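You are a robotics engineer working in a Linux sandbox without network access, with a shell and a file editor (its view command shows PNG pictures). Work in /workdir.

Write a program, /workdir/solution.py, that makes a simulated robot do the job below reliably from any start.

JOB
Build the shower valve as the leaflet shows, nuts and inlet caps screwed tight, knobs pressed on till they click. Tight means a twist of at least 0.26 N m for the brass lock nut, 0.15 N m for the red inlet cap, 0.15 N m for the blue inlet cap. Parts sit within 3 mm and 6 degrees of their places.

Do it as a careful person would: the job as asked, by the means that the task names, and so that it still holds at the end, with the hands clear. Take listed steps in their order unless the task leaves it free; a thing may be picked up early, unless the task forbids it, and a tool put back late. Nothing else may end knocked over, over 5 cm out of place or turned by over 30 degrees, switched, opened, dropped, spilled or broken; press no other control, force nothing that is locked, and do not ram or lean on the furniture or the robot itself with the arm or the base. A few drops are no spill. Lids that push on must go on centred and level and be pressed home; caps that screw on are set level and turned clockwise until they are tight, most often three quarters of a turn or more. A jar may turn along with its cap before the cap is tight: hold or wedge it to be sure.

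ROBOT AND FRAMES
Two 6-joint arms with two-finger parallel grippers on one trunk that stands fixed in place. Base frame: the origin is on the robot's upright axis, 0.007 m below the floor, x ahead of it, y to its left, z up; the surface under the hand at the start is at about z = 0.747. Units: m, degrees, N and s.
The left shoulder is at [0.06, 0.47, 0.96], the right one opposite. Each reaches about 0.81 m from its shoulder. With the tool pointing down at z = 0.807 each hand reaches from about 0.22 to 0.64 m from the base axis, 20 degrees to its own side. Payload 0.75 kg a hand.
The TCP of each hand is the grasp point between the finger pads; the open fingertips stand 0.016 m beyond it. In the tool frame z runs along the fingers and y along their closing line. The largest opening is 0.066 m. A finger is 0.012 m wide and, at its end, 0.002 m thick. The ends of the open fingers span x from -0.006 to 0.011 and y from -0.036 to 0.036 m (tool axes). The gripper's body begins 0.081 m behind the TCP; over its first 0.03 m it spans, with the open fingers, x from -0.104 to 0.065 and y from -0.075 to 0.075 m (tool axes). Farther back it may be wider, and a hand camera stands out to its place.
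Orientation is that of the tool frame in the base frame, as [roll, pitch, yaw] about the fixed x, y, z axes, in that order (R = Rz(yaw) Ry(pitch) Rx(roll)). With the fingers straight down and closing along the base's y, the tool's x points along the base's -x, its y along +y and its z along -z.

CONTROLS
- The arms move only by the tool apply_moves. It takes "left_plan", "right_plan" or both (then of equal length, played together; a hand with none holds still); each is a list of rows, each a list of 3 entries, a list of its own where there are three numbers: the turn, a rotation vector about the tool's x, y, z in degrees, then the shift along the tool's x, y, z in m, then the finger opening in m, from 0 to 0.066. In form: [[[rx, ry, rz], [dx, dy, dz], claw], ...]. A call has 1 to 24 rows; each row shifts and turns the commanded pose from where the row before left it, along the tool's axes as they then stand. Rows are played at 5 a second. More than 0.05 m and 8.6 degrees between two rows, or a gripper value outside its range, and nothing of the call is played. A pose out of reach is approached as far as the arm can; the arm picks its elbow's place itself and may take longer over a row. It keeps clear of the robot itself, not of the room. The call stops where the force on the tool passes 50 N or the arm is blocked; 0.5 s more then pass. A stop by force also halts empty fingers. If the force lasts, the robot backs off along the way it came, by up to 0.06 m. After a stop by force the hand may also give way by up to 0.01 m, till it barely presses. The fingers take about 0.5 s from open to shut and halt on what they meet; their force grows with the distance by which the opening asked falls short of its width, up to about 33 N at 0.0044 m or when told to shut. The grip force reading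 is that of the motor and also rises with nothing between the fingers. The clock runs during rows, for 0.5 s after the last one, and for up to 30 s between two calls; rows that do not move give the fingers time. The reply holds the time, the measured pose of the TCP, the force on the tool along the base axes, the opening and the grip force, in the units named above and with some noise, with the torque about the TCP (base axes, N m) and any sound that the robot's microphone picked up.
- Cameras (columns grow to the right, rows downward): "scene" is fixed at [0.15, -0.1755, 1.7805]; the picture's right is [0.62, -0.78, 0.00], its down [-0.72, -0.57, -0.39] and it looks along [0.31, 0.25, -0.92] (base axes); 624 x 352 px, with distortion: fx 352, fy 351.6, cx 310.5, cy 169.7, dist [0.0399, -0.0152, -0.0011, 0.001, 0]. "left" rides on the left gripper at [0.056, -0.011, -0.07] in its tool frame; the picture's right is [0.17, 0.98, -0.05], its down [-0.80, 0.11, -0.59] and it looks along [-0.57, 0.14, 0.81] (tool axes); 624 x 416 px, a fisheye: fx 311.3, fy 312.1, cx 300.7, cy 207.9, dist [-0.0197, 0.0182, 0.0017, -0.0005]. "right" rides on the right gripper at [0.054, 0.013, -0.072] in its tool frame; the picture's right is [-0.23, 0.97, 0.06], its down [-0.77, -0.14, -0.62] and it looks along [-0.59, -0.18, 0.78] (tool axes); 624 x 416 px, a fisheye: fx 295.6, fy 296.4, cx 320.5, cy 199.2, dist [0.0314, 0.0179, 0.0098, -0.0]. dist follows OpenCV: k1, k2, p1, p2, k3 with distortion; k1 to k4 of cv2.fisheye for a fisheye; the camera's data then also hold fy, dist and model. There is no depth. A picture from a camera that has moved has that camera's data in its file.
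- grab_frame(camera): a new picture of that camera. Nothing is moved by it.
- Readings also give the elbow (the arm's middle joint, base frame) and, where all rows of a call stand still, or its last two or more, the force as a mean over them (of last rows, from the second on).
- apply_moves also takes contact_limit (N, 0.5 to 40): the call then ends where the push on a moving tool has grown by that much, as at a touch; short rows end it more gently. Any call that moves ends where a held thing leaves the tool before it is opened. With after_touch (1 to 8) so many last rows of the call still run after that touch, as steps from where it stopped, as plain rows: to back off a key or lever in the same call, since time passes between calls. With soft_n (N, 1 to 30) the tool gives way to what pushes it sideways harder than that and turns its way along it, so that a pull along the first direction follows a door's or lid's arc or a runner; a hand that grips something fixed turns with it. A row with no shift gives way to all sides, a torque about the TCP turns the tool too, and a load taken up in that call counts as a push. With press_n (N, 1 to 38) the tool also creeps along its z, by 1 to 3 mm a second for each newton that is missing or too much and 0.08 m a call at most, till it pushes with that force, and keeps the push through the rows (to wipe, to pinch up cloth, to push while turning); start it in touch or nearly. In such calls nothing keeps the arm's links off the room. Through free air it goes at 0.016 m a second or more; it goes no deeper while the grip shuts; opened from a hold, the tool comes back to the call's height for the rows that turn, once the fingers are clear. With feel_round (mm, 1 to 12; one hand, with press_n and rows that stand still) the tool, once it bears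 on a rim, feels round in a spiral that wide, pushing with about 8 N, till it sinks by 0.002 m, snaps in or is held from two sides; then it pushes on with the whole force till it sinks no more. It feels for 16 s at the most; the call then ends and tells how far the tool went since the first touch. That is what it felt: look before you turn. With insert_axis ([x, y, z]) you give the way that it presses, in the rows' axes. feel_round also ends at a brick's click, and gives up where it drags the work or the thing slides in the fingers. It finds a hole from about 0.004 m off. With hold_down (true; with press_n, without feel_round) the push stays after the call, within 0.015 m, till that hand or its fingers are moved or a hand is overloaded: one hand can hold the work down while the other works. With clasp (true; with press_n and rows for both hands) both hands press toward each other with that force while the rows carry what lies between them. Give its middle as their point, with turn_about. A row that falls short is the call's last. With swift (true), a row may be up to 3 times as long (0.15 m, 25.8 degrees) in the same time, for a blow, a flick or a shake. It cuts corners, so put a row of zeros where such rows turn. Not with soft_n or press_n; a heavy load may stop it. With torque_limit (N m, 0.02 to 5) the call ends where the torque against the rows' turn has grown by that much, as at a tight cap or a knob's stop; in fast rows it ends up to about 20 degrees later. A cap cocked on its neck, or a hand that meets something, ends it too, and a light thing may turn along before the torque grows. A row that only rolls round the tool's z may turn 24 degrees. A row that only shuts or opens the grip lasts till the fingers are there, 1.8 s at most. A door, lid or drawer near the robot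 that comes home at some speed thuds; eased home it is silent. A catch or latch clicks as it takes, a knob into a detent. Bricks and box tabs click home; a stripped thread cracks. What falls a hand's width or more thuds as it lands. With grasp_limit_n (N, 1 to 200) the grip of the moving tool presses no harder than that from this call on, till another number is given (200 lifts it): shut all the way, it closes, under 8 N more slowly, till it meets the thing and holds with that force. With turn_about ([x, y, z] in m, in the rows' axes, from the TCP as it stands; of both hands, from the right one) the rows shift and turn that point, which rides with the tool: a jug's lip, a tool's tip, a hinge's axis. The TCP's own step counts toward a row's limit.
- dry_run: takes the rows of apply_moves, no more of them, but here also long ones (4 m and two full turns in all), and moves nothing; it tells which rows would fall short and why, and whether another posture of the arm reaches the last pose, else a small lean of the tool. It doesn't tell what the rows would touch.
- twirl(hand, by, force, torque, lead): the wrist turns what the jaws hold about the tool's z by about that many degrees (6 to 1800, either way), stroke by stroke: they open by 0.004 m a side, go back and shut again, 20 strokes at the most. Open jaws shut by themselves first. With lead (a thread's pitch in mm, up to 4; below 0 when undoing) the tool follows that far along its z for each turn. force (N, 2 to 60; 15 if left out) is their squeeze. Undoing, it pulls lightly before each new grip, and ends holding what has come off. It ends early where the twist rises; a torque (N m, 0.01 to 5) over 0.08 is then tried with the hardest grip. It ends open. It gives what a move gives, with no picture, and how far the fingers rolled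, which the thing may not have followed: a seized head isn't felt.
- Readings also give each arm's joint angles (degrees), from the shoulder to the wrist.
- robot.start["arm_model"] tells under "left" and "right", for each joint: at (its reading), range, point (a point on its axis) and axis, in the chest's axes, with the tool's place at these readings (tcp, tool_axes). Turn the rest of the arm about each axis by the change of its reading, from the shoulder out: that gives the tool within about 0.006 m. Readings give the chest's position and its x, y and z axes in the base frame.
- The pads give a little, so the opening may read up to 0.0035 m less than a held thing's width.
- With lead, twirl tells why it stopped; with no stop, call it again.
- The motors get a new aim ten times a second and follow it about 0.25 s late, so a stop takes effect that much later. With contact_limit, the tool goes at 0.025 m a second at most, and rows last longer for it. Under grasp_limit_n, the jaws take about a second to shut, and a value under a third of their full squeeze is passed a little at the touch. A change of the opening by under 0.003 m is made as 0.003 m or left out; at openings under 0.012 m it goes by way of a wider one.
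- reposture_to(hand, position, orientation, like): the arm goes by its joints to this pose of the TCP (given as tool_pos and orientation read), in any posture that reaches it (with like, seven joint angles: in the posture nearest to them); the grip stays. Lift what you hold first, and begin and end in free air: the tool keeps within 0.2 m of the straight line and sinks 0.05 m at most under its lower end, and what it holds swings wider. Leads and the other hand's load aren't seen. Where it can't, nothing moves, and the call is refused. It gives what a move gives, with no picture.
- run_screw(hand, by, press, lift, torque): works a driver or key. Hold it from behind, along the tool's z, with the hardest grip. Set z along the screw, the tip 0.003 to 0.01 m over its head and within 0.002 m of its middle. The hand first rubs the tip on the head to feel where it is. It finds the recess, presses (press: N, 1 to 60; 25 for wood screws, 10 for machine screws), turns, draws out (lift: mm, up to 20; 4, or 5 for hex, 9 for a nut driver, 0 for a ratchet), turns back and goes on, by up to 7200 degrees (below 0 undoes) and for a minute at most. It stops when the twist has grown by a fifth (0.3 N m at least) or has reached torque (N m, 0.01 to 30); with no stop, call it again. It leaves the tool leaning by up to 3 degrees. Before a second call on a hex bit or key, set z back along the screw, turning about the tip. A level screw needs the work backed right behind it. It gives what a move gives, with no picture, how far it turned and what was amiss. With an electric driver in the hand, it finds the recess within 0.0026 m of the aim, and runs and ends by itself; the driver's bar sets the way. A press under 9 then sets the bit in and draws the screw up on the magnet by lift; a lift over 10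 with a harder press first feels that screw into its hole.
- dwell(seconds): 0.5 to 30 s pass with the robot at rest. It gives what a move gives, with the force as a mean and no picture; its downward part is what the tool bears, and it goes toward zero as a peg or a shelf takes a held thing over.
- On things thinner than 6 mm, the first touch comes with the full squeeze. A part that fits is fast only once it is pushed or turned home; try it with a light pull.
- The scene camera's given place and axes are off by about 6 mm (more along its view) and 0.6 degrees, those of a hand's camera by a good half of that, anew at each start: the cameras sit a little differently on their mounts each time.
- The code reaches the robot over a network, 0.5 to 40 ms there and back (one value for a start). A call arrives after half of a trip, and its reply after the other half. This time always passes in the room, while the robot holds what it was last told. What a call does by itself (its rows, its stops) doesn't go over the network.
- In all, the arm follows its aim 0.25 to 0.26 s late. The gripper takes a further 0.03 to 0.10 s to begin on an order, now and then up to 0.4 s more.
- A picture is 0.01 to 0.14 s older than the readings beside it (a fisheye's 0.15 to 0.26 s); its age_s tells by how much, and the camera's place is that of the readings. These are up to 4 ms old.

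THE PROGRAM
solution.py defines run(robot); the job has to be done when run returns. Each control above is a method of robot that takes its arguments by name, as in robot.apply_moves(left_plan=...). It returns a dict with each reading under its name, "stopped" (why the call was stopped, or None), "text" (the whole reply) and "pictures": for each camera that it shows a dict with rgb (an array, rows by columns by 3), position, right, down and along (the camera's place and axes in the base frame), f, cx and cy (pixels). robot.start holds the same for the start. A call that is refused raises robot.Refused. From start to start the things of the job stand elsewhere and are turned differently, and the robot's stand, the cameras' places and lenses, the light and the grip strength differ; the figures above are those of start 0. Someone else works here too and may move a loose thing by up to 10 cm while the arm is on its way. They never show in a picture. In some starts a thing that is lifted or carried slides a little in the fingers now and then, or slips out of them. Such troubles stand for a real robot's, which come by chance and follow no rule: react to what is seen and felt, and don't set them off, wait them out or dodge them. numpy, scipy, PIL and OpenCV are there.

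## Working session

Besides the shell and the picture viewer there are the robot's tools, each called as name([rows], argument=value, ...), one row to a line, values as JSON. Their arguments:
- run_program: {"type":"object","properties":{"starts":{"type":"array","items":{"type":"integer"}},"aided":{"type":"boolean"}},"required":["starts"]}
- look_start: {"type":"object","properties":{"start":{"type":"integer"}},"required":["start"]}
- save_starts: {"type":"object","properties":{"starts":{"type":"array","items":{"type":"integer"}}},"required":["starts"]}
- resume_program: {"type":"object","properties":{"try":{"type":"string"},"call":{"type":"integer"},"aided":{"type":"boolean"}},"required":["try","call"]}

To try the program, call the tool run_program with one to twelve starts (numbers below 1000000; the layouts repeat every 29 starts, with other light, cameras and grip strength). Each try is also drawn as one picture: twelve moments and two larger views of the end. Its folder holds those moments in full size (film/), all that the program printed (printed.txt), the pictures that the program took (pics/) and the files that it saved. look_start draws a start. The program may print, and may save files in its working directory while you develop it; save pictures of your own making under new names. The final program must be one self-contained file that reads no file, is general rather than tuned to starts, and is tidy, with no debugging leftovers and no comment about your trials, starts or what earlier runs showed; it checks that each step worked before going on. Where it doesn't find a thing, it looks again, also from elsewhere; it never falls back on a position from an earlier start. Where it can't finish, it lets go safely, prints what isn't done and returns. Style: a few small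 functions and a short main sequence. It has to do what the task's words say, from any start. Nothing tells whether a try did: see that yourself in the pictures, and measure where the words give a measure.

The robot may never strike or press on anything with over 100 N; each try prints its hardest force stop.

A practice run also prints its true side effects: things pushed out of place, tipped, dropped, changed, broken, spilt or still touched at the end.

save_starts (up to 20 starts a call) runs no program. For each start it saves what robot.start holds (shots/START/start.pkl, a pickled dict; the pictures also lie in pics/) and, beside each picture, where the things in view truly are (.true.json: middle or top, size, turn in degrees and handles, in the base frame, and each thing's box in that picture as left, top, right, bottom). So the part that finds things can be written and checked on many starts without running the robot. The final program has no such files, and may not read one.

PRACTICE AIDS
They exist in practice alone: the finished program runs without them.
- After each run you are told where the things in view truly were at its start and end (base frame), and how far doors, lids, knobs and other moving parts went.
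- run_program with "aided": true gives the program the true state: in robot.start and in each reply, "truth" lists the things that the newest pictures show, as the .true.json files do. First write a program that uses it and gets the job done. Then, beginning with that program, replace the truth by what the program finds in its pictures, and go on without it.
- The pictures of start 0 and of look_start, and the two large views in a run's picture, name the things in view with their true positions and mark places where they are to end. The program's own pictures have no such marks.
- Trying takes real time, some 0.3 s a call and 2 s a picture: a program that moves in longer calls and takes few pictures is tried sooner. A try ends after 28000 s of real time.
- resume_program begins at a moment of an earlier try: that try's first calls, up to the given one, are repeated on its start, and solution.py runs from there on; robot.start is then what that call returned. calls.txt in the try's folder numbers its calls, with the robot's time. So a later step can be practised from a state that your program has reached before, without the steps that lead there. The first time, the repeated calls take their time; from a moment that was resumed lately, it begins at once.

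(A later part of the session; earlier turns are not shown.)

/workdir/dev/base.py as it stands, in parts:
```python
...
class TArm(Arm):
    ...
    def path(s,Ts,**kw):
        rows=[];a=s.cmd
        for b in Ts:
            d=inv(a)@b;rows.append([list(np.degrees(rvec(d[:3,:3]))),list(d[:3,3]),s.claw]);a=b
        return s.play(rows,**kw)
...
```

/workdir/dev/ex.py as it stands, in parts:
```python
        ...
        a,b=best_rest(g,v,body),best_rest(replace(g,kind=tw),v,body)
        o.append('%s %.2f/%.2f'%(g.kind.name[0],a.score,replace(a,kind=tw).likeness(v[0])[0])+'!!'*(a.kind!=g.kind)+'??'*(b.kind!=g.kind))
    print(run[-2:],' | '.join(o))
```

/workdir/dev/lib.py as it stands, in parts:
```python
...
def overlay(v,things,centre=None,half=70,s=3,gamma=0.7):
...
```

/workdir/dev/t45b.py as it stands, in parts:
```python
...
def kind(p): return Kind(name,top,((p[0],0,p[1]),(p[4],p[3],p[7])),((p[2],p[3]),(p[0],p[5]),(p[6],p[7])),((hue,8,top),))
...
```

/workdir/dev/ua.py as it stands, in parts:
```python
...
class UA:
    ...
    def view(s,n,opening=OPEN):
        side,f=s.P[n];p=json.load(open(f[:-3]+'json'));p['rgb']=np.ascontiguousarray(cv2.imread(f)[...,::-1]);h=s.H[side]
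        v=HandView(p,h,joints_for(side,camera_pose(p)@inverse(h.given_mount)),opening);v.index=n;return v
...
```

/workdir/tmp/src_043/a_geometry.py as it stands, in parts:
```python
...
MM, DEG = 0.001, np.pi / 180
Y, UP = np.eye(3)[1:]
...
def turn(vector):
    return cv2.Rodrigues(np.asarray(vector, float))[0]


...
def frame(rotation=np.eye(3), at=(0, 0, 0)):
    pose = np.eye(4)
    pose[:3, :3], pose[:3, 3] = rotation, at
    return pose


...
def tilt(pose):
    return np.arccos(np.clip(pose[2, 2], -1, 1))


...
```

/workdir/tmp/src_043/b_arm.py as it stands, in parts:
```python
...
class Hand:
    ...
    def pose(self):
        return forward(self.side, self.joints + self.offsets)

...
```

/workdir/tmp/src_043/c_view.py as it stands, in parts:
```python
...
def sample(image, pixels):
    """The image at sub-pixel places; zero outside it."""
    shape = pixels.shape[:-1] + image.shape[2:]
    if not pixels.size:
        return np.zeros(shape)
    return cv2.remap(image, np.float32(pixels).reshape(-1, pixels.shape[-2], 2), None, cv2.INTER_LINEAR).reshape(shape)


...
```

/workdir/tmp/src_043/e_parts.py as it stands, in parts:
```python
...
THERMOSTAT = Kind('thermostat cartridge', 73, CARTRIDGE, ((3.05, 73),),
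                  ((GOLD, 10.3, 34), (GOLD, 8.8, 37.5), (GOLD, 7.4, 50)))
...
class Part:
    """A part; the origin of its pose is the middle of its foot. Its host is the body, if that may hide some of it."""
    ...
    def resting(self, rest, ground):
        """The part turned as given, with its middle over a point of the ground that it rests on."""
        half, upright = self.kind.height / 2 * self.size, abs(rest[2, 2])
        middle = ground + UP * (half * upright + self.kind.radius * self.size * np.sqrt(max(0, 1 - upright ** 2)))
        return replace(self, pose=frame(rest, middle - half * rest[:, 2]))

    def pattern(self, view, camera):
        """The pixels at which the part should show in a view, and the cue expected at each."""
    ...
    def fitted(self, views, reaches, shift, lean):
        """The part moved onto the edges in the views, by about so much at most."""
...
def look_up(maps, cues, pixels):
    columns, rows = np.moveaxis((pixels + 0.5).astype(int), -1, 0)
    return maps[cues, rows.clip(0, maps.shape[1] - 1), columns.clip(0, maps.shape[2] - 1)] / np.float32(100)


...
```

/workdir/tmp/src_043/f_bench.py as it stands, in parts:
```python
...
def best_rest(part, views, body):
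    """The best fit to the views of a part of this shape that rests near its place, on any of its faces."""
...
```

View /workdir/tmp/b.png

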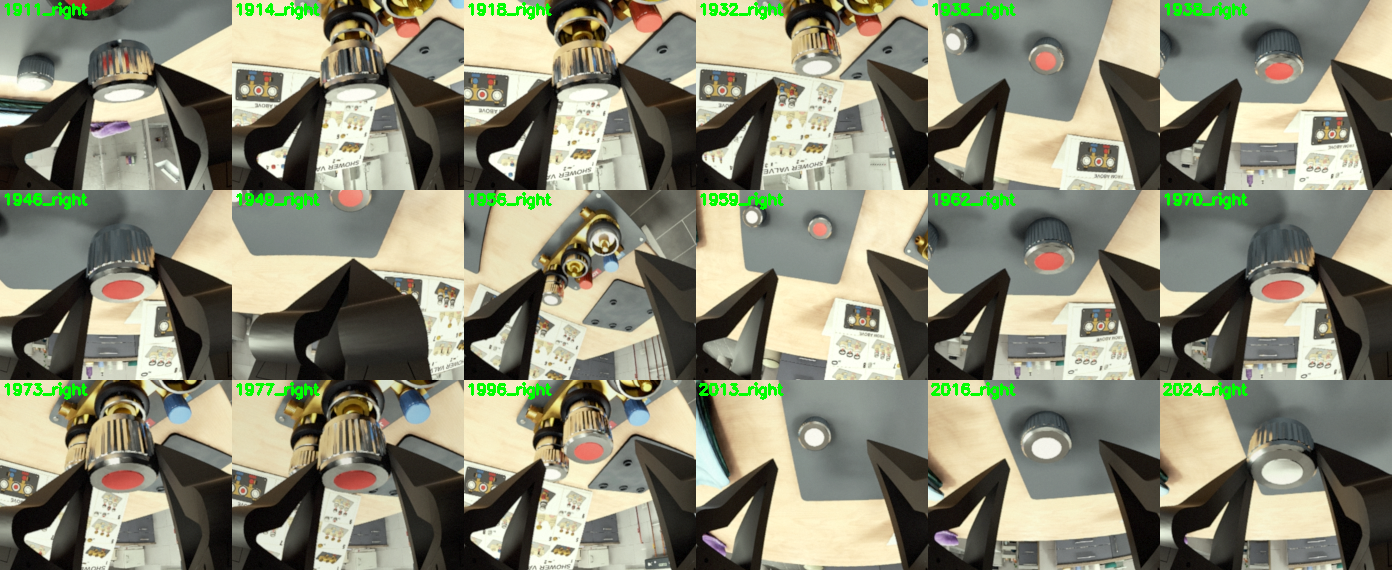

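run_program(starts=[124,125,126,130,131,133,135,138,139,140,165,166])

```text
start 124: the program ran to its end; ended at 5178 s after 2368 calls; force stops 0; side effects: none; picture: runs/045_start124/film.png
truly, at the start (base frame, m): shower valve body middle [0.416, 0.008, 0.779], turned 27.0 degrees; flow cartridge middle [0.604, 0.412, 0.789], turned 120.0 degrees; chrome sleeve middle [0.665, -0.25, 0.772], turned -52.0 degrees; trim ring middle [0.387, -0.16, 0.761], turned 163.0 degrees; thermostat cartridge middle [0.565, 0.425, 0.759], turned 98.0 degrees; chrome sleeve middle [0.533, -0.283, 0.781], turned -26.0 degrees; trim ring middle [0.366, -0.253, 0.761], turned 5.0 degrees; flow cartridge middle [0.501, 0.385, 0.798], turned -32.0 degrees; chrome sleeve middle [0.566, -0.366, 0.772], turned 55.0 degrees; trim ring middle [0.407, -0.386, 0.753], turned 108.0 degrees; temperature stop ring middle [0.341, 0.345, 0.763], turned -138.0 degrees; inlet strainer middle [0.271, 0.309, 0.779], turned -176.0 degrees; inlet strainer middle [0.4, 0.358, 0.779], turned 54.0 degrees; brass lock nut middle [0.414, 0.285, 0.765], turned -45.0 degrees; flow knob middle [0.443, -0.131, 0.771], turned 107.0 degrees; brass lock nut middle [0.306, 0.41, 0.765], turned -63.0 degrees
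truly, at the end (base frame, m): shower valve body middle [0.415, 0.006, 0.779], turned 27.0 degrees; flow cartridge middle [0.34, -0.008, 0.81], turned 65.0 degrees; chrome sleeve middle [0.665, -0.25, 0.772], turned -52.0 degrees; trim ring middle [0.387, -0.16, 0.761], turned 163.0 degrees; thermostat cartridge middle [0.414, 0.361, 0.769], turned -18.0 degrees; chrome sleeve middle [0.533, -0.283, 0.781], turned -26.0 degrees; trim ring middle [0.366, -0.253, 0.761], turned 5.0 degrees; flow cartridge middle [0.501, 0.385, 0.798], turned -32.0 degrees; chrome sleeve middle [0.566, -0.366, 0.772], turned 55.0 degrees; trim ring middle [0.407, -0.386, 0.753], turned 108.0 degrees; temperature stop ring middle [0.341, 0.345, 0.763], turned -138.0 degrees; brass lock nut middle [0.414, 0.284, 0.765], turned -45.0 degrees; flow knob middle [0.443, -0.131, 0.771], turned 107.0 degrees; brass lock nut middle [0.306, 0.41, 0.765], turned -63.0 degrees; temperature knob middle [0.455, -0.318, 0.775], turned -11.0 degrees; brass lock nut middle [0.315, 0.222, 0.765], turned 36.0 degrees
Trying again: the strainer does not go home.
Trying again: no thermostat cartridge is found.
Trying again: no thermostat cartridge is found.
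Trying again: no thermostat cartridge is found.
Trying again: no thermostat cartridge is found.
Trying again: no thermostat cartridge is found.
Trying again: no thermostat cartridge is found.
Trying again: no thermostat cartridge is found.
Trying again: no thermostat cartridge is found.
Trying again: no thermostat cartridge is found.
Stopped: the thermostat cartridge is not fitted. Not done: thermostat cartridge, flow cartridge, lock nut, lock nut, lock nut, stop ring, sleeve, sleeve, sleeve, trim ring, trim ring, trim ring, flow knob, temperature knob, flow knob

start 125: the program ran to its end; ended at 3103 s after 1974 calls; force stops 1, the hardest at 50 N; side effects: none; picture: runs/045_start125/film.png
truly, at the start (base frame, m): shower valve body middle [0.386, -0.086, 0.766], turned -15.0 degrees; flow cartridge middle [0.552, 0.217, 0.783], turned -92.0 degrees; chrome sleeve middle [0.585, -0.443, 0.76], turned -169.0 degrees; trim ring middle [0.305, -0.237, 0.749], turned -144.0 degrees; thermostat cartridge middle [0.517, 0.187, 0.783], turned -144.0 degrees; chrome sleeve middle [0.535, -0.289, 0.766], turned -2.0 degrees; trim ring middle [0.29, -0.367, 0.752], turned -161.0 degrees; flow cartridge middle [0.607, 0.188, 0.775], turned 36.0 degrees; chrome sleeve middle [0.405, -0.527, 0.765], turned 61.0 degrees; trim ring middle [0.285, -0.441, 0.752], turned 71.0 degrees; temperature stop ring middle [0.456, 0.139, 0.752], turned -123.0 degrees; inlet strainer middle [0.353, 0.196, 0.766], turned -42.0 degrees; inlet strainer middle [0.499, 0.128, 0.766], turned 0.0 degrees; brass lock nut middle [0.473, 0.3, 0.754], turned 144.0 degrees; flow knob middle [0.367, -0.365, 0.761], turned 66.0 degrees; brass lock nut middle [0.38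, 0.322, 0.754], turned -23.0 degrees
truly, at the end (base frame, m): shower valve body middle [0.383, -0.084, 0.766], turned -13.0 degrees; flow cartridge middle [0.451, -0.081, 0.794], turned -88.0 degrees; chrome sleeve middle [0.388, -0.066, 0.794], turned -141.0 degrees; trim ring middle [0.451, -0.082, 0.797], turned 163.0 degrees; thermostat cartridge middle [0.388, -0.066, 0.794], turned 180.0 degrees; chrome sleeve middle [0.451, -0.081, 0.794], turned 37.0 degrees; trim ring middle [0.388, -0.065, 0.797], turned -163.0 degrees; flow cartridge middle [0.324, -0.051, 0.794], turned -3.0 degrees; chrome sleeve middle [0.325, -0.05, 0.794], turned -152.0 degrees; trim ring middle [0.325, -0.05, 0.797], turned 148.0 degrees; temperature stop ring middle [0.388, -0.066, 0.805], turned -172.0 degrees; brass lock nut middle [0.324, -0.051, 0.792], turned 74.0 degrees; flow knob middle [0.451, -0.081, 0.83], turned 84.0 degrees; brass lock nut middle [0.388, -0.066, 0.793], turned -140.0 degrees; temperature knob middle [0.388, -0.066, 0.834], turned -146.0 degrees; brass lock nut middle [0.451, -0.081, 0.793], turned 92.0 degrees
Trying again: the lock nut no longer shows where it was.

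start 126: the program ran to its end; ended at 1591 s after 982 calls; force stops 0; side effects: none; picture: runs/045_start126/film.png
truly, at the start (base frame, m): shower valve body middle [0.426, -0.038, 0.779], turned -119.0 degrees; flow cartridge middle [0.653, 0.304, 0.797], turned 60.0 degrees; chrome sleeve middle [0.518, -0.237, 0.781], turned -62.0 degrees; trim ring middle [0.352, -0.204, 0.762], turned -149.0 degrees; thermostat cartridge middle [0.639, 0.196, 0.797], turned 102.0 degrees; chrome sleeve middle [0.527, -0.391, 0.781], turned -133.0 degrees; trim ring middle [0.352, -0.302, 0.762], turned 70.0 degrees; flow cartridge middle [0.754, 0.183, 0.788], turned -83.0 degrees; chrome sleeve middle [0.51, -0.518, 0.772], turned -74.0 degrees; trim ring middle [0.319, -0.413, 0.762], turned 49.0 degrees; temperature stop ring middle [0.488, 0.208, 0.763], turned 176.0 degrees; inlet strainer middle [0.466, 0.313, 0.779], turned -2.0 degrees; inlet strainer middle [0.502, 0.108, 0.77], turned -163.0 degrees; brass lock nut middle [0.575, 0.333, 0.766], turned -110.0 degrees; flow knob middle [0.444, -0.221, 0.771], turned -9.0 degrees; brass lock nut middle [0.561, 0.258, 0.766], turned -10.0 degrees
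truly, at the end (base frame, m): shower valve body middle [0.427, -0.034, 0.779], turned -124.0 degrees; flow cartridge middle [0.483, 0.013, 0.808], turned 29.0 degrees; chrome sleeve middle [0.518, -0.237, 0.781], turned -62.0 degrees; trim ring middle [0.352, -0.204, 0.762], turned -149.0 degrees; thermostat cartridge middle [0.443, -0.045, 0.808], turned 71.0 degrees; chrome sleeve middle [0.527, -0.391, 0.781], turned -133.0 degrees; trim ring middle [0.352, -0.302, 0.762], turned 70.0 degrees; flow cartridge middle [0.754, 0.183, 0.788], turned -83.0 degrees; chrome sleeve middle [0.51, -0.518, 0.772], turned -74.0 degrees; trim ring middle [0.319, -0.413, 0.762], turned 49.0 degrees; temperature stop ring middle [0.488, 0.208, 0.763], turned 176.0 degrees; brass lock nut middle [0.575, 0.333, 0.766], turned -110.0 degrees; flow knob middle [0.444, -0.221, 0.771], turned -9.0 degrees; brass lock nut middle [0.561, 0.258, 0.766], turned -10.0 degrees; temperature knob middle [0.391, -0.381, 0.775], turned -71.0 degrees; brass lock nut middle [0.41, 0.155, 0.766], turned 50.0 degrees
Trying again: the flow cartridge cannot be reached.
Trying again: the flow cartridge cannot be reached.
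Trying again: the flow cartridge cannot be reached.
Trying again: the flow cartridge cannot be reached.
Trying again: the flow cartridge cannot be reached.
Trying again: the flow cartridge cannot be reached.
Trying again: the flow cartridge cannot be reached.
Trying again: the flow cartridge cannot be reached.
Trying again: the flow cartridge cannot be reached.
Trying again: the flow cartridge cannot be reached.
Stopped: the flow cartridge is not fitted. Not done: flow cartridge, lock nut, lock nut, lock nut, stop ring, sleeve, sleeve, sleeve, trim ring, trim ring, trim ring, flow knob, temperature knob, flow knob

start 130: the program ran to its end; ended at 3030 s after 2019 calls; force stops 0; side effects: none; picture: runs/045_start130/film.png
truly, at the start (base frame, m): shower valve body middle [0.37, -0.02, 0.769], turned -164.0 degrees; flow cartridge middle [0.513, 0.301, 0.788], turned -7.0 degrees; chrome sleeve middle [0.356, -0.279, 0.772], turned 142.0 degrees; trim ring middle [0.311, -0.196, 0.753], turned 150.0 degrees; thermostat cartridge middle [0.63, 0.234, 0.779], turned -142.0 degrees; chrome sleeve middle [0.563, -0.322, 0.762], turned 178.0 degrees; trim ring middle [0.27, -0.268, 0.753], turned 97.0 degrees; flow cartridge middle [0.487, 0.249, 0.788], turned 18.0 degrees; chrome sleeve middle [0.51, -0.479, 0.762], turned -16.0 degrees; trim ring middle [0.257, -0.386, 0.753], turned -109.0 degrees; temperature stop ring middle [0.435, 0.171, 0.753], turned -44.0 degrees; inlet strainer middle [0.297, 0.346, 0.769], turned 136.0 degrees; inlet strainer middle [0.288, 0.373, 0.769], turned -31.0 degrees; brass lock nut middle [0.423, 0.337, 0.756], turned -141.0 degrees; flow knob middle [0.381, -0.195, 0.762], turned -113.0 degrees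; brass lock nut middle [0.522, 0.396, 0.753], turned -29.0 degrees
truly, at the end (base frame, m): shower valve body middle [0.369, -0.019, 0.769], turned -164.0 degrees; flow cartridge middle [0.306, -0.059, 0.799], turned -52.0 degrees; chrome sleeve middle [0.445, -0.019, 0.8], turned 158.0 degrees; trim ring middle [0.446, -0.019, 0.803], turned -48.0 degrees; thermostat cartridge middle [0.375, -0.039, 0.799], turned 179.0 degrees; chrome sleeve middle [0.376, -0.039, 0.8], turned -144.0 degrees; trim ring middle [0.377, -0.039, 0.803], turned 117.0 degrees; flow cartridge middle [0.445, -0.019, 0.799], turned -7.0 degrees; chrome sleeve middle [0.306, -0.059, 0.8], turned 44.0 degrees; trim ring middle [0.306, -0.059, 0.803], turned -83.0 degrees; temperature stop ring middle [0.376, -0.04, 0.812], turned -66.0 degrees; brass lock nut middle [0.375, -0.039, 0.798], turned 148.0 degrees; flow knob middle [0.445, -0.019, 0.84], turned -104.0 degrees; brass lock nut middle [0.306, -0.059, 0.798], turned 153.0 degrees; temperature knob middle [0.375, -0.039, 0.844], turned 137.0 degrees; brass lock nut middle [0.445, -0.019, 0.798], turned -65.0 degrees
Trying again: the blue cap no longer shows where it was.
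Trying again: the flow cartridge has slipped out of the fingers.

start 131: the program ran to its end; ended at 2783 s after 1881 calls; force stops 0; side effects: none; picture: runs/045_start131/film.png
truly, at the start (base frame, m): shower valve body middle [0.353, 0.149, 0.768], turned 163.0 degrees; flow cartridge middle [0.528, 0.406, 0.786], turned -24.0 degrees; chrome sleeve middle [0.408, -0.044, 0.77], turned -137.0 degrees; trim ring middle [0.227, -0.05, 0.751], turned 65.0 degrees; thermostat cartridge middle [0.597, 0.358, 0.777], turned -150.0 degrees; chrome sleeve middle [0.422, -0.16, 0.77], turned -108.0 degrees; trim ring middle [0.264, -0.144, 0.751], turned -3.0 degrees; flow cartridge middle [0.605, 0.497, 0.777], turned 103.0 degrees; chrome sleeve middle [0.501, -0.24, 0.761], turned 3.0 degrees; trim ring middle [0.231, -0.228, 0.751], turned -163.0 degrees; temperature stop ring middle [0.315, 0.456, 0.752], turned 40.0 degrees; inlet strainer middle [0.272, 0.341, 0.768], turned -52.0 degrees; inlet strainer middle [0.321, 0.344, 0.768], turned 144.0 degrees; brass lock nut middle [0.406, 0.431, 0.754], turned -71.0 degrees; flow knob middle [0.344, -0.132, 0.761], turned 128.0 degrees; brass lock nut middle [0.334, 0.535, 0.75], turned -117.0 degrees
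truly, at the end (base frame, m): shower valve body middle [0.348, 0.153, 0.768], turned 162.0 degrees; chrome sleeve middle [0.41, 0.111, 0.798], turned -126.0 degrees; trim ring middle [0.41, 0.111, 0.802], turned 1.0 degrees; chrome sleeve middle [0.342, 0.133, 0.798], turned -126.0 degrees; trim ring middle [0.343, 0.133, 0.802], turned -132.0 degrees; flow cartridge middle [0.274, 0.157, 0.798], turned 42.0 degrees; chrome sleeve middle [0.274, 0.157, 0.798], turned -4.0 degrees; trim ring middle [0.274, 0.157, 0.802], turned 73.0 degrees; flow knob middle [0.41, 0.111, 0.838], turned 46.0 degrees; brass lock nut middle [0.274, 0.157, 0.796], turned 175.0 degrees; temperature knob middle [0.342, 0.134, 0.842], turned -95.0 degrees; flow knob middle [0.274, 0.157, 0.838], turned 132.0 degrees; red inlet cap middle [0.396, 0.179, 0.786], turned 136.0 degrees; blue inlet cap middle [0.326, 0.202, 0.786], turned -8.0 degrees; folded blue t-shirt middle [0.326, -0.496, 0.768], turned -95.0 degrees; folded teal t-shirt middle [0.324, -0.505, 0.747], turned -97.0 degrees

start 133: the program ran to its end; ended at 2790 s after 1880 calls; force stops 0; side effects: none; picture: runs/045_start133/film.png
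truly, at the start (base frame, m): shower valve body middle [0.424, 0.049, 0.763], turned -156.0 degrees; flow cartridge middle [0.489, 0.325, 0.772], turned -151.0 degrees; chrome sleeve middle [0.493, -0.109, 0.766], turned -143.0 degrees; trim ring middle [0.351, -0.177, 0.749], turned -26.0 degrees; thermostat cartridge middle [0.574, 0.349, 0.772], turned -84.0 degrees; chrome sleeve middle [0.657, -0.213, 0.757], turned -19.0 degrees; trim ring middle [0.358, -0.253, 0.749], turned -151.0 degrees; flow cartridge middle [0.432, 0.366, 0.78], turned -132.0 degrees; chrome sleeve middle [0.69, -0.356, 0.757], turned 55.0 degrees; trim ring middle [0.425, -0.379, 0.749], turned 69.0 degrees; temperature stop ring middle [0.236, 0.293, 0.748], turned 123.0 degrees; inlet strainer middle [0.353, 0.324, 0.763], turned -147.0 degrees; inlet strainer middle [0.238, 0.33, 0.763], turned -79.0 degrees; brass lock nut middle [0.401, 0.219, 0.751], turned 80.0 degrees; flow knob middle [0.425, -0.254, 0.757], turned -107.0 degrees; brass lock nut middle [0.369, 0.283, 0.751], turned -173.0 degrees
truly, at the end (base frame, m): shower valve body middle [0.423, 0.052, 0.763], turned -157.0 degrees; flow cartridge middle [0.49, 0.06, 0.79], turned -174.0 degrees; chrome sleeve middle [0.491, 0.06, 0.791], turned -173.0 degrees; trim ring middle [0.491, 0.061, 0.794], turned 108.0 degrees; thermostat cartridge middle [0.43, 0.035, 0.79], turned -129.0 degrees; chrome sleeve middle [0.43, 0.034, 0.791], turned 11.0 degrees; trim ring middle [0.43, 0.034, 0.794], turned -46.0 degrees; flow cartridge middle [0.37, 0.009, 0.79], turned -177.0 degrees; chrome sleeve middle [0.37, 0.009, 0.791], turned 102.0 degrees; trim ring middle [0.37, 0.01, 0.794], turned 112.0 degrees; temperature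 stop ring middle [0.43, 0.034, 0.802], turned -163.0 degrees; brass lock nut middle [0.43, 0.034, 0.789], turned 130.0 degrees; flow knob middle [0.49, 0.06, 0.827], turned 153.0 degrees; brass lock nut middle [0.37, 0.009, 0.789], turned -112.0 degrees; temperature knob middle [0.43, 0.035, 0.831], turned 159.0 degrees; brass lock nut middle [0.49, 0.06, 0.789], turned 125.0 degrees

start 135: the program ran to its end; ended at 3034 s after 1913 calls; force stops 0; side effects: none; picture: runs/045_start135/film.png
truly, at the start (base frame, m): shower valve body middle [0.458, 0.107, 0.778], turned -178.0 degrees; flow cartridge middle [0.634, 0.312, 0.797], turned -115.0 degrees; chrome sleeve middle [0.709, -0.274, 0.771], turned 177.0 degrees; trim ring middle [0.395, -0.096, 0.762], turned 58.0 degrees; thermostat cartridge middle [0.619, 0.395, 0.797], turned 28.0 degrees; chrome sleeve middle [0.602, -0.164, 0.781], turned -50.0 degrees; trim ring middle [0.394, -0.182, 0.762], turned -51.0 degrees; flow cartridge middle [0.782, 0.415, 0.787], turned 145.0 degrees; chrome sleeve middle [0.564, -0.319, 0.781], turned -7.0 degrees; trim ring middle [0.423, -0.306, 0.762], turned -125.0 degrees; temperature stop ring middle [0.537, 0.31, 0.762], turned 37.0 degrees; inlet strainer middle [0.454, 0.262, 0.778], turned 155.0 degrees; inlet strainer middle [0.456, 0.405, 0.778], turned -63.0 degrees; brass lock nut middle [0.516, 0.437, 0.765], turned -101.0 degrees; flow knob middle [0.487, -0.127, 0.771], turned -144.0 degrees; brass lock nut middle [0.403, 0.26, 0.765], turned -103.0 degrees
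truly, at the end (base frame, m): shower valve body middle [0.452, 0.11, 0.778], turned 174.0 degrees; flow cartridge middle [0.521, 0.081, 0.808], turned -140.0 degrees; chrome sleeve middle [0.378, 0.096, 0.808], turned -139.0 degrees; trim ring middle [0.522, 0.081, 0.812], turned 81.0 degrees; thermostat cartridge middle [0.449, 0.089, 0.808], turned -9.0 degrees; chrome sleeve middle [0.521, 0.081, 0.808], turned 35.0 degrees; trim ring middle [0.45, 0.09, 0.812], turned 173.0 degrees; chrome sleeve middle [0.45, 0.09, 0.808], turned 82.0 degrees; trim ring middle [0.378, 0.097, 0.812], turned 72.0 degrees; temperature stop ring middle [0.449, 0.09, 0.82], turned 2.0 degrees; flow knob middle [0.521, 0.081, 0.848], turned -72.0 degrees; brass lock nut middle [0.521, 0.081, 0.807], turned -39.0 degrees; temperature knob middle [0.449, 0.089, 0.852], turned -104.0 degrees; brass lock nut middle [0.449, 0.089, 0.807], turned -129.0 degrees; flow knob middle [0.378, 0.097, 0.848], turned 129.0 degrees; red inlet cap middle [0.493, 0.144, 0.796], turned 178.0 degrees
Trying again: the red cap no longer shows where it was.

start 138: the program ran to its end; ended at 2879 s after 1962 calls; force stops 0; side effects: none; picture: runs/045_start138/film.png
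truly, at the start (base frame, m): shower valve body middle [0.372, 0.139, 0.78], turned -81.0 degrees; flow cartridge middle [0.461, 0.507, 0.799], turned 165.0 degrees; chrome sleeve middle [0.61, 0.0, 0.773], turned 19.0 degrees; trim ring middle [0.408, -0.098, 0.763], turned -167.0 degrees; thermostat cartridge middle [0.522, 0.491, 0.79], turned -124.0 degrees; chrome sleeve middle [0.672, -0.079, 0.773], turned 118.0 degrees; trim ring middle [0.425, -0.172, 0.763], turned -105.0 degrees; flow cartridge middle [0.53, 0.404, 0.79], turned -162.0 degrees; chrome sleeve middle [0.659, -0.264, 0.773], turned 140.0 degrees; trim ring middle [0.456, -0.238, 0.763], turned -153.0 degrees; temperature stop ring middle [0.343, 0.333, 0.764], turned -27.0 degrees; inlet strainer middle [0.327, 0.523, 0.78], turned -175.0 degrees; inlet strainer middle [0.286, 0.401, 0.78], turned -16.0 degrees; brass lock nut middle [0.241, 0.526, 0.766], turned -88.0 degrees; flow knob middle [0.485, -0.041, 0.773], turned 99.0 degrees; brass lock nut middle [0.247, 0.353, 0.766], turned -30.0 degrees
truly, at the end (base frame, m): shower valve body middle [0.369, 0.143, 0.78], turned -85.0 degrees; chrome sleeve middle [0.385, 0.218, 0.811], turned -88.0 degrees; trim ring middle [0.386, 0.218, 0.814], turned 175.0 degrees; thermostat cartridge middle [0.39, 0.145, 0.811], turned -170.0 degrees; chrome sleeve middle [0.39, 0.145, 0.811], turned 163.0 degrees; trim ring middle [0.39, 0.145, 0.814], turned -132.0 degrees; chrome sleeve middle [0.396, 0.072, 0.811], turned -180.0 degrees; trim ring middle [0.396, 0.071, 0.814], turned -164.0 degrees; temperature stop ring middle [0.391, 0.145, 0.823], turned -64.0 degrees; flow knob middle [0.384, 0.218, 0.852], turned 111.0 degrees; temperature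 knob middle [0.39, 0.145, 0.856], turned -156.0 degrees; flow knob middle [0.396, 0.072, 0.852], turned 128.0 degrees; red inlet cap middle [0.326, 0.178, 0.799], turned 124.0 degrees; blue inlet cap middle [0.333, 0.103, 0.799], turned 8.0 degrees; cartridge board middle [0.358, 0.442, 0.757], turned -83.0 degrees; folded blue t-shirt middle [0.594, -0.44, 0.78], turned -75.0 degrees
Trying again: the lock nut no longer shows where it was.
Trying again: the lock nut has slipped out of the fingers.

start 139: the program ran to its end; ended at 2994 s after 1978 calls; force stops 0; side effects: none; picture: runs/045_start139/film.png
truly, at the start (base frame, m): shower valve body middle [0.443, 0.015, 0.767], turned -73.0 degrees; flow cartridge middle [0.496, 0.294, 0.786], turned 41.0 degrees; chrome sleeve middle [0.736, -0.253, 0.761], turned -94.0 degrees; trim ring middle [0.374, -0.197, 0.75], turned -160.0 degrees; thermostat cartridge middle [0.512, 0.416, 0.786], turned 70.0 degrees; chrome sleeve middle [0.579, -0.15, 0.769], turned -150.0 degrees; trim ring middle [0.4, -0.275, 0.75], turned 65.0 degrees; flow cartridge middle [0.621, 0.3, 0.747], turned -76.0 degrees; chrome sleeve middle [0.566, -0.339, 0.769], turned -67.0 degrees; trim ring middle [0.368, -0.412, 0.746], turned -85.0 degrees; temperature stop ring middle [0.383, 0.175, 0.751], turned 17.0 degrees; inlet strainer middle [0.5, 0.212, 0.767], turned 139.0 degrees; inlet strainer middle [0.308, 0.255, 0.767], turned -117.0 degrees; brass lock nut middle [0.436, 0.374, 0.754], turned -13.0 degrees; flow knob middle [0.477, -0.182, 0.759], turned 81.0 degrees; brass lock nut middle [0.427, 0.227, 0.754], turned 103.0 degrees
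truly, at the end (base frame, m): shower valve body middle [0.431, 0.012, 0.767], turned -76.0 degrees; flow cartridge middle [0.433, 0.088, 0.798], turned 15.0 degrees; chrome sleeve middle [0.469, -0.053, 0.798], turned -40.0 degrees; trim ring middle [0.432, 0.087, 0.802], turned 65.0 degrees; thermostat cartridge middle [0.451, 0.017, 0.798], turned 27.0 degrees; chrome sleeve middle [0.432, 0.088, 0.798], turned -115.0 degrees; trim ring middle [0.452, 0.018, 0.802], turned 36.0 degrees; flow cartridge middle [0.469, -0.053, 0.798], turned -106.0 degrees; chrome sleeve middle [0.451, 0.018, 0.798], turned -31.0 degrees; trim ring middle [0.469, -0.052, 0.802], turned 70.0 degrees; temperature stop ring middle [0.451, 0.017, 0.81], turned 10.0 degrees; brass lock nut middle [0.433, 0.088, 0.796], turned 28.0 degrees; flow knob middle [0.433, 0.088, 0.839], turned 162.0 degrees; brass lock nut middle [0.451, 0.017, 0.796], turned -178.0 degrees; temperature knob middle [0.451, 0.017, 0.843], turned 130.0 degrees; brass lock nut middle [0.469, -0.053, 0.796], turned -95.0 degrees

start 140: the program ran to its end; ended at 3358 s after 2186 calls; force stops 0; side effects: none; picture: runs/045_start140/film.png
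truly, at the start (base frame, m): shower valve body middle [0.505, 0.073, 0.769], turned -169.0 degrees; flow cartridge middle [0.592, 0.221, 0.788], turned -65.0 degrees; chrome sleeve middle [0.612, -0.113, 0.771], turned -104.0 degrees; trim ring middle [0.449, -0.134, 0.752], turned -42.0 degrees; thermostat cartridge middle [0.628, 0.271, 0.788], turned -152.0 degrees; chrome sleeve middle [0.526, -0.129, 0.771], turned -16.0 degrees; trim ring middle [0.438, -0.22, 0.752], turned -135.0 degrees; flow cartridge middle [0.768, 0.332, 0.779], turned 113.0 degrees; chrome sleeve middle [0.703, -0.342, 0.763], turned 63.0 degrees; trim ring middle [0.431, -0.365, 0.748], turned 83.0 degrees; temperature stop ring middle [0.417, 0.267, 0.753], turned -70.0 degrees; inlet strainer middle [0.478, 0.286, 0.769], turned 56.0 degrees; inlet strainer middle [0.495, 0.229, 0.769], turned -175.0 degrees; brass lock nut middle [0.498, 0.449, 0.756], turned 89.0 degrees; flow knob middle [0.524, -0.216, 0.761], turned 77.0 degrees; brass lock nut middle [0.405, 0.33, 0.756], turned -170.0 degrees
truly, at the end (base frame, m): shower valve body middle [0.484, 0.09, 0.769], turned -164.0 degrees; flow cartridge middle [0.56, 0.09, 0.8], turned -70.0 degrees; chrome sleeve middle [0.49, 0.07, 0.8], turned -82.0 degrees; trim ring middle [0.562, 0.089, 0.804], turned -73.0 degrees; chrome sleeve middle [0.561, 0.089, 0.8], turned 17.0 degrees; trim ring middle [0.49, 0.071, 0.804], turned -38.0 degrees; flow cartridge middle [0.42, 0.05, 0.8], turned 20.0 degrees; chrome sleeve middle [0.42, 0.051, 0.8], turned 104.0 degrees; trim ring middle [0.42, 0.05, 0.804], turned -128.0 degrees; flow knob middle [0.56, 0.09, 0.841], turned 154.0 degrees; temperature knob middle [0.49, 0.07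, 0.845], turned 98.0 degrees; flow knob middle [0.42, 0.05, 0.841], turned -135.0 degrees; red inlet cap middle [0.51, 0.138, 0.788], turned -86.0 degrees; blue inlet cap middle [0.437, 0.118, 0.788], turned 150.0 degrees; cartridge board middle [0.53, 0.338, 0.747], turned -98.0 degrees; folded blue t-shirt middle [0.582, -0.582, 0.769], turned -86.0 degrees
Trying again: the lock nut no longer shows where it was.
Trying again: the fingers have missed the lock nut.

start 165: the program ran to its end; ended at 3301 s after 2095 calls; force stops 0; side effects: none; picture: runs/045_start165/film.png
truly, at the start (base frame, m): shower valve body middle [0.448, 0.101, 0.762], turned -168.0 degrees; flow cartridge middle [0.64, 0.402, 0.771], turned -148.0 degrees; chrome sleeve middle [0.523, -0.159, 0.765], turned 133.0 degrees; trim ring middle [0.322, -0.108, 0.747], turned 70.0 degrees; thermostat cartridge middle [0.496, 0.427, 0.779], turned -45.0 degrees; chrome sleeve middle [0.613, -0.236, 0.756], turned -161.0 degrees; trim ring middle [0.332, -0.186, 0.747], turned 3.0 degrees; flow cartridge middle [0.572, 0.321, 0.779], turned -154.0 degrees; chrome sleeve middle [0.527, -0.365, 0.756], turned 142.0 degrees; trim ring middle [0.326, -0.294, 0.747], turned 172.0 degrees; temperature stop ring middle [0.387, 0.422, 0.747], turned -25.0 degrees; inlet strainer middle [0.331, 0.47, 0.762], turned 68.0 degrees; inlet strainer middle [0.33, 0.499, 0.753], turned 21.0 degrees; brass lock nut middle [0.442, 0.474, 0.75], turned 45.0 degrees; flow knob middle [0.438, -0.192, 0.755], turned 36.0 degrees; brass lock nut middle [0.426, 0.348, 0.75], turned -3.0 degrees
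truly, at the end (base frame, m): shower valve body middle [0.448, 0.105, 0.762], turned -167.0 degrees; chrome sleeve middle [0.518, 0.1, 0.79], turned 171.0 degrees; trim ring middle [0.518, 0.1, 0.793], turned 116.0 degrees; thermostat cartridge middle [0.452, 0.086, 0.79], turned -77.0 degrees; chrome sleeve middle [0.452, 0.085, 0.79], turned -139.0 degrees; trim ring middle [0.453, 0.085, 0.793], turned -137.0 degrees; flow cartridge middle [0.517, 0.1, 0.79], turned 176.0 degrees; chrome sleeve middle [0.387, 0.072, 0.79], turned -177.0 degrees; trim ring middle [0.388, 0.072, 0.793], turned 71.0 degrees; temperature stop ring middle [0.453, 0.086, 0.801], turned -60.0 degrees; flow knob middle [0.517, 0.1, 0.827], turned -51.0 degrees; brass lock nut middle [0.452, 0.086, 0.789], turned -59.0 degrees; temperature knob middle [0.452, 0.086, 0.831], turned 134.0 degrees; brass lock nut middle [0.517, 0.1, 0.789], turned -152.0 degrees; flow knob middle [0.388, 0.072, 0.827], turned 14.0 degrees; red inlet cap middle [0.474, 0.147, 0.779], turned -95.0 degrees

start 166: the program ran to its end; ended at 3074 s after 1938 calls; force stops 0; side effects: none; picture: runs/045_start166/film.png
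truly, at the start (base frame, m): shower valve body middle [0.472, -0.057, 0.776], turned -23.0 degrees; flow cartridge middle [0.662, 0.289, 0.785], turned -114.0 degrees; chrome sleeve middle [0.507, -0.322, 0.779], turned 6.0 degrees; trim ring middle [0.407, -0.225, 0.761], turned 23.0 degrees; thermostat cartridge middle [0.537, 0.254, 0.785], turned -140.0 degrees; chrome sleeve middle [0.715, -0.267, 0.77], turned -80.0 degrees; trim ring middle [0.439, -0.334, 0.761], turned 25.0 degrees; flow cartridge middle [0.492, 0.189, 0.794], turned -126.0 degrees; chrome sleeve middle [0.679, -0.481, 0.77], turned 126.0 degrees; trim ring middle [0.421, -0.401, 0.761], turned 57.0 degrees; temperature stop ring middle [0.306, 0.273, 0.761], turned -127.0 degrees; inlet strainer middle [0.288, 0.193, 0.776], turned 156.0 degrees; inlet strainer middle [0.346, 0.14, 0.776], turned -124.0 degrees; brass lock nut middle [0.4, 0.345, 0.763], turned 153.0 degrees; flow knob middle [0.502, -0.222, 0.769], turned 130.0 degrees; brass lock nut middle [0.454, 0.251, 0.763], turned -73.0 degrees
truly, at the end (base frame, m): shower valve body middle [0.47, -0.06, 0.776], turned -23.0 degrees; flow cartridge middle [0.414, -0.015, 0.804], turned -152.0 degrees; chrome sleeve middle [0.541, -0.068, 0.805], turned 7.0 degrees; trim ring middle [0.542, -0.068, 0.808], turned -173.0 degrees; thermostat cartridge middle [0.478, -0.042, 0.804], turned 170.0 degrees; chrome sleeve middle [0.477, -0.042, 0.805], turned -1.0 degrees; trim ring middle [0.477, -0.041, 0.808], turned -47.0 degrees; flow cartridge middle [0.54, -0.068, 0.804], turned 160.0 degrees; chrome sleeve middle [0.415, -0.015, 0.805], turned -180.0 degrees; trim ring middle [0.416, -0.015, 0.808], turned -12.0 degrees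; temperature stop ring middle [0.478, -0.042, 0.817], turned 72.0 degrees; brass lock nut middle [0.414, -0.015, 0.803], turned 179.0 degrees; flow knob middle [0.54, -0.068, 0.843], turned 111.0 degrees; brass lock nut middle [0.478, -0.042, 0.803], turned 27.0 degrees; temperature knob middle [0.478, -0.042, 0.847], turned -119.0 degrees; brass lock nut middle [0.541, -0.068, 0.803], turned 175.0 degrees
```

```bash
cd /workdir && cat > dev/strip.py <<'EOF'
"""RUN first count [scale]: a sheet of the pictures of a try"""
import cv2,glob,os,sys,numpy as np
F=sorted(glob.glob(f'/workdir/runs/{sys.argv[1]}/pics/*.png'),key=lambda f:int(os.path.basename(f).split('_')[0]))
F=[f for f in F if int(os.path.basename(f).split('_')[0])>=int(sys.argv[2])][:int(sys.argv[3])];k=float(sys.argv[4]) if sys.argv[4:] else 0.5
T=[]
for f in F:
    im=cv2.imread(f);t=cv2.resize(im[:380,80:544],None,fx=k,fy=k,interpolation=cv2.INTER_AREA);t=np.uint8(255*(t/255)**0.8)
    cv2.putText(t,os.path.basename(f)[:-4],(2,14),0,0.5,(0,255,0),2);T.append(t)
n=int(3.01/k)
while len(T)%n:T.append(T[0]*0)
cv2.imwrite('/workdir/tmp/a.png',np.vstack([np.hstack(T[i:i+n]) for i in range(0,len(T),n)]))
EOF
python dev/strip.py 045_start124 640 30
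```

```text
(no output)
```

save_starts(starts=[124,126])

```text
shots/124: start.pkl, pics/000_scene.true.json, pics/000_right.true.json, pics/000_left.true.json
shots/126: start.pkl, pics/000_scene.true.json, pics/000_right.true.json, pics/000_left.true.json
```

View /workdir/tmp/a.png

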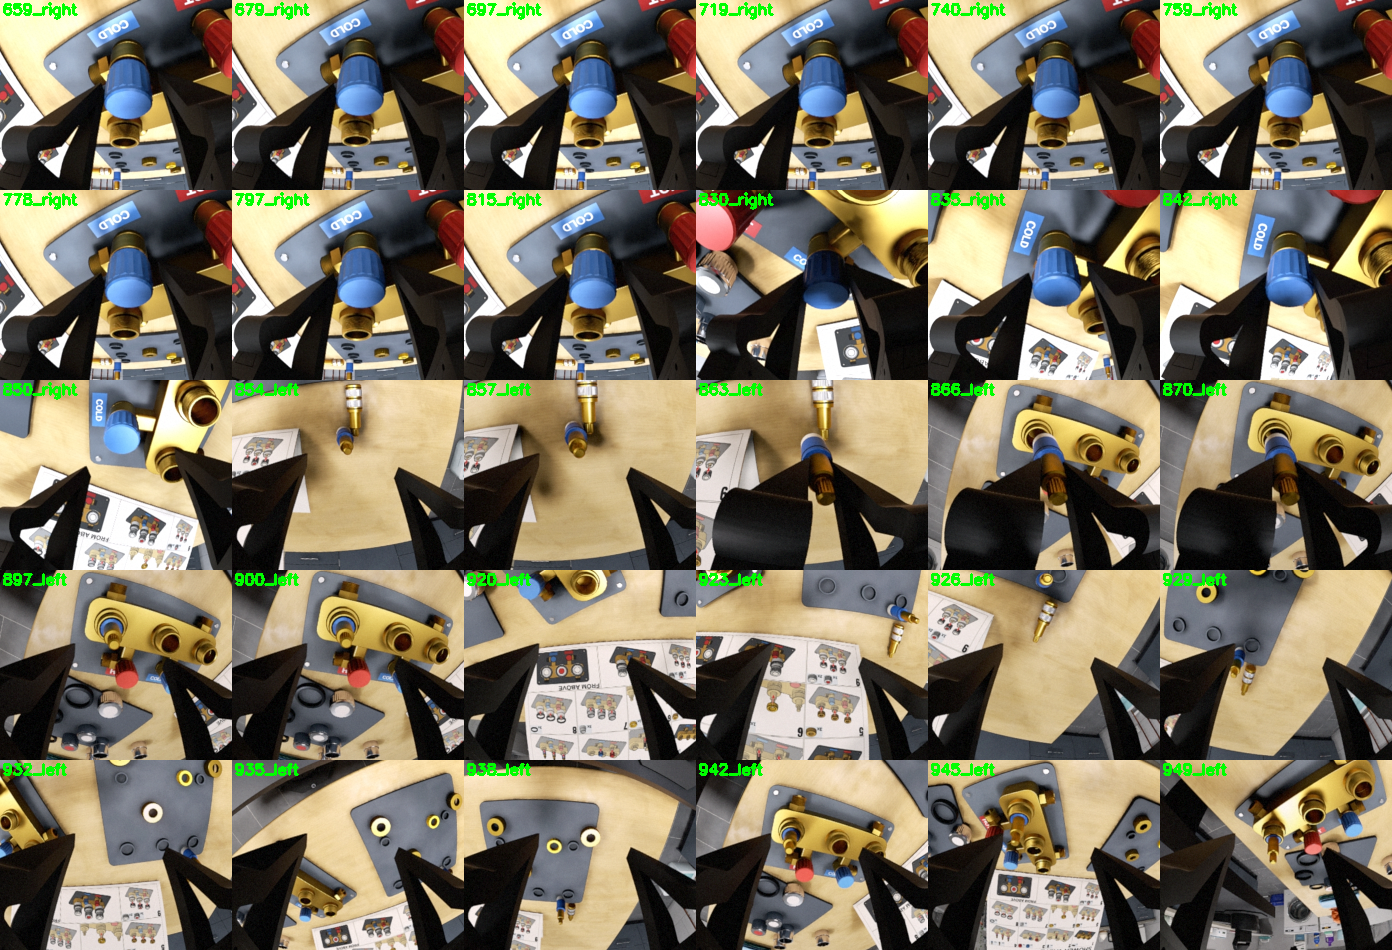

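```bash
cd /workdir && python dev/strip.py 045_start124 950 36 0.45
```

```text
(no output)
```

```bash
cd /workdir && ls runs/045_start124/pics/*.png | wc -l; ls runs/045_start126/pics/*.png | sed 's/.*\///;s/.png//' | sort -n | tail -62 | tr '\n' ' '
```

```text
562
732_left 735_left 739_left 766_left 769_left 791_left 794_left 803_left 807_left 811_left 839_left 843_right 862_left 865_left 868_left 871_left 878_left 881_left 884_left 887_left 890_left 896_left 899_left 902_left 905_left 908_left 915_left 918_left 921_left 924_left 927_left 933_left 936_left 939_left 942_left 945_left 951_left 955_left 958_left 961_left 964_left 970_left 973_left 976_left 979_left 982_left 988_left 991_left 994_left 998_left 1001_left 1007_left 1010_left 1013_left 1016_left 1019_left 1025_left 1028_left 1031_left 1034_left 1037_left 1044_left 
```

View /workdir/tmp/a.png

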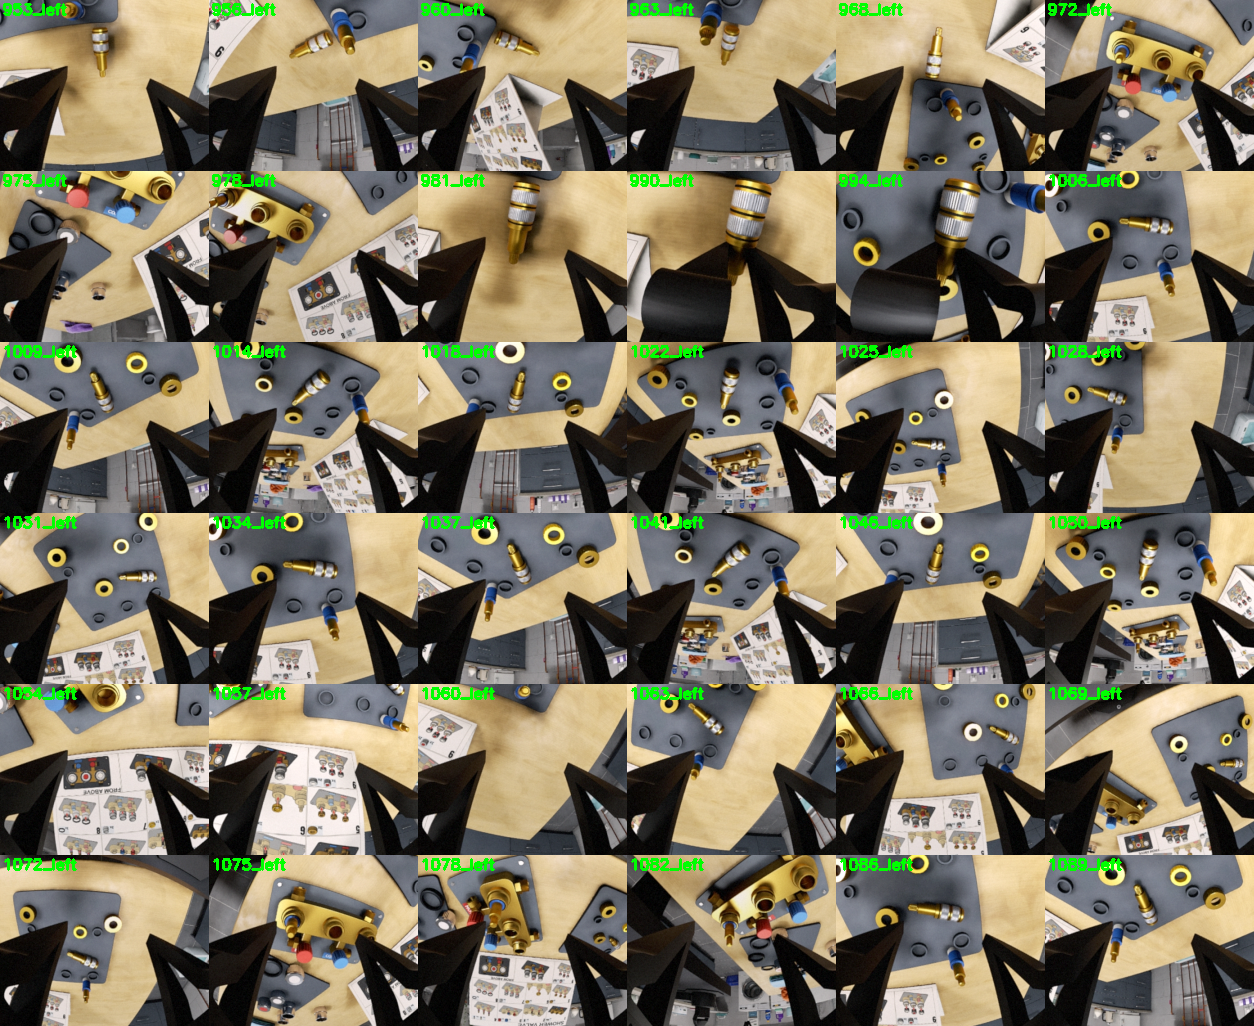

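```bash
cd /workdir/dev && cat > t66.py <<'EOF'
from ua import *
u=UA('045_start124');b=u.body
def rep(q,V):
    S=[q.fitted([v],(3,2,1.5),MM,DEG) for v in V]
    def eh(p,v):
        px,c=p.pattern(v,v.camera);val=look_up(v.cues,c,px);sh=sample(v.free,px)>0.5
        return '%.2f/%.2f'%(val[sh&(c<8)].mean(),val[sh&(c>=8)].mean())
    print(q.kind.name,'%.2f'%q.score,'t%d'%(tilt(q.pose)/DEG),q.middle*1000,[eh(s,v) for s,v in zip(S,V)]);return S
T=[]
for N,xy,yaw in (((953,956,960,963,968),(.565,.425),0),((1006,1009,1014,1018,1022),(.414,.361),-108),((1034,1037,1041,1046,1050),(.414,.361),-108)):
    V=[u.view(n) for n in N]
    p=Part(THERMOSTAT,frame(),b.size).resting(turn(UP*yaw*DEG)@turn(Y*np.pi/2),np.r_[xy,b.pose[2,3]+5*MM])
    for W in ([V[0]],V[:3],[V[0]]+V[3:]):
        p=best_rest(p,W,b);S=rep(p,W)
    T+=[overlay(v,[s],half=75,s=2) for v,s in zip(W,S)]
cv2.imwrite('/workdir/tmp/a.png',np.vstack([np.hstack(T[i:i+3]) for i in (0,3)])[...,::-1])
EOF
python t66.py
```

```text
thermostat cartridge 0.69 t85 [561.32 424.98 753.98] ['0.64/0.95']
thermostat cartridge 0.69 t89 [559.72 424.59 757.97] ['0.70/0.94', '0.67/0.85', '0.64/0.87']
thermostat cartridge 0.67 t90 [559.63 424.59 757.92] ['0.70/0.94', '0.71/0.93', '0.53/0.76']
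thermostat cartridge 0.50 t94 [408.73 361.07 766.34] ['0.50/0.62']
thermostat cartridge 0.56 t90 [408.39 360.36 767.6 ] ['0.50/0.57', '0.62/0.61', '0.66/0.50']
thermostat cartridge 0.57 t89 [408.76 360.79 766.07] ['0.50/0.57', '0.68/0.66', '0.64/0.49']
thermostat cartridge 0.52 t94 [408.97 361.04 765.98] ['0.53/0.61']
thermostat cartridge 0.57 t90 [408.32 360.32 767.5 ] ['0.52/0.56', '0.63/0.63', '0.66/0.49']
thermostat cartridge 0.56 t89 [408.79 360.76 766.12] ['0.50/0.57', '0.66/0.65', '0.62/0.50']
```

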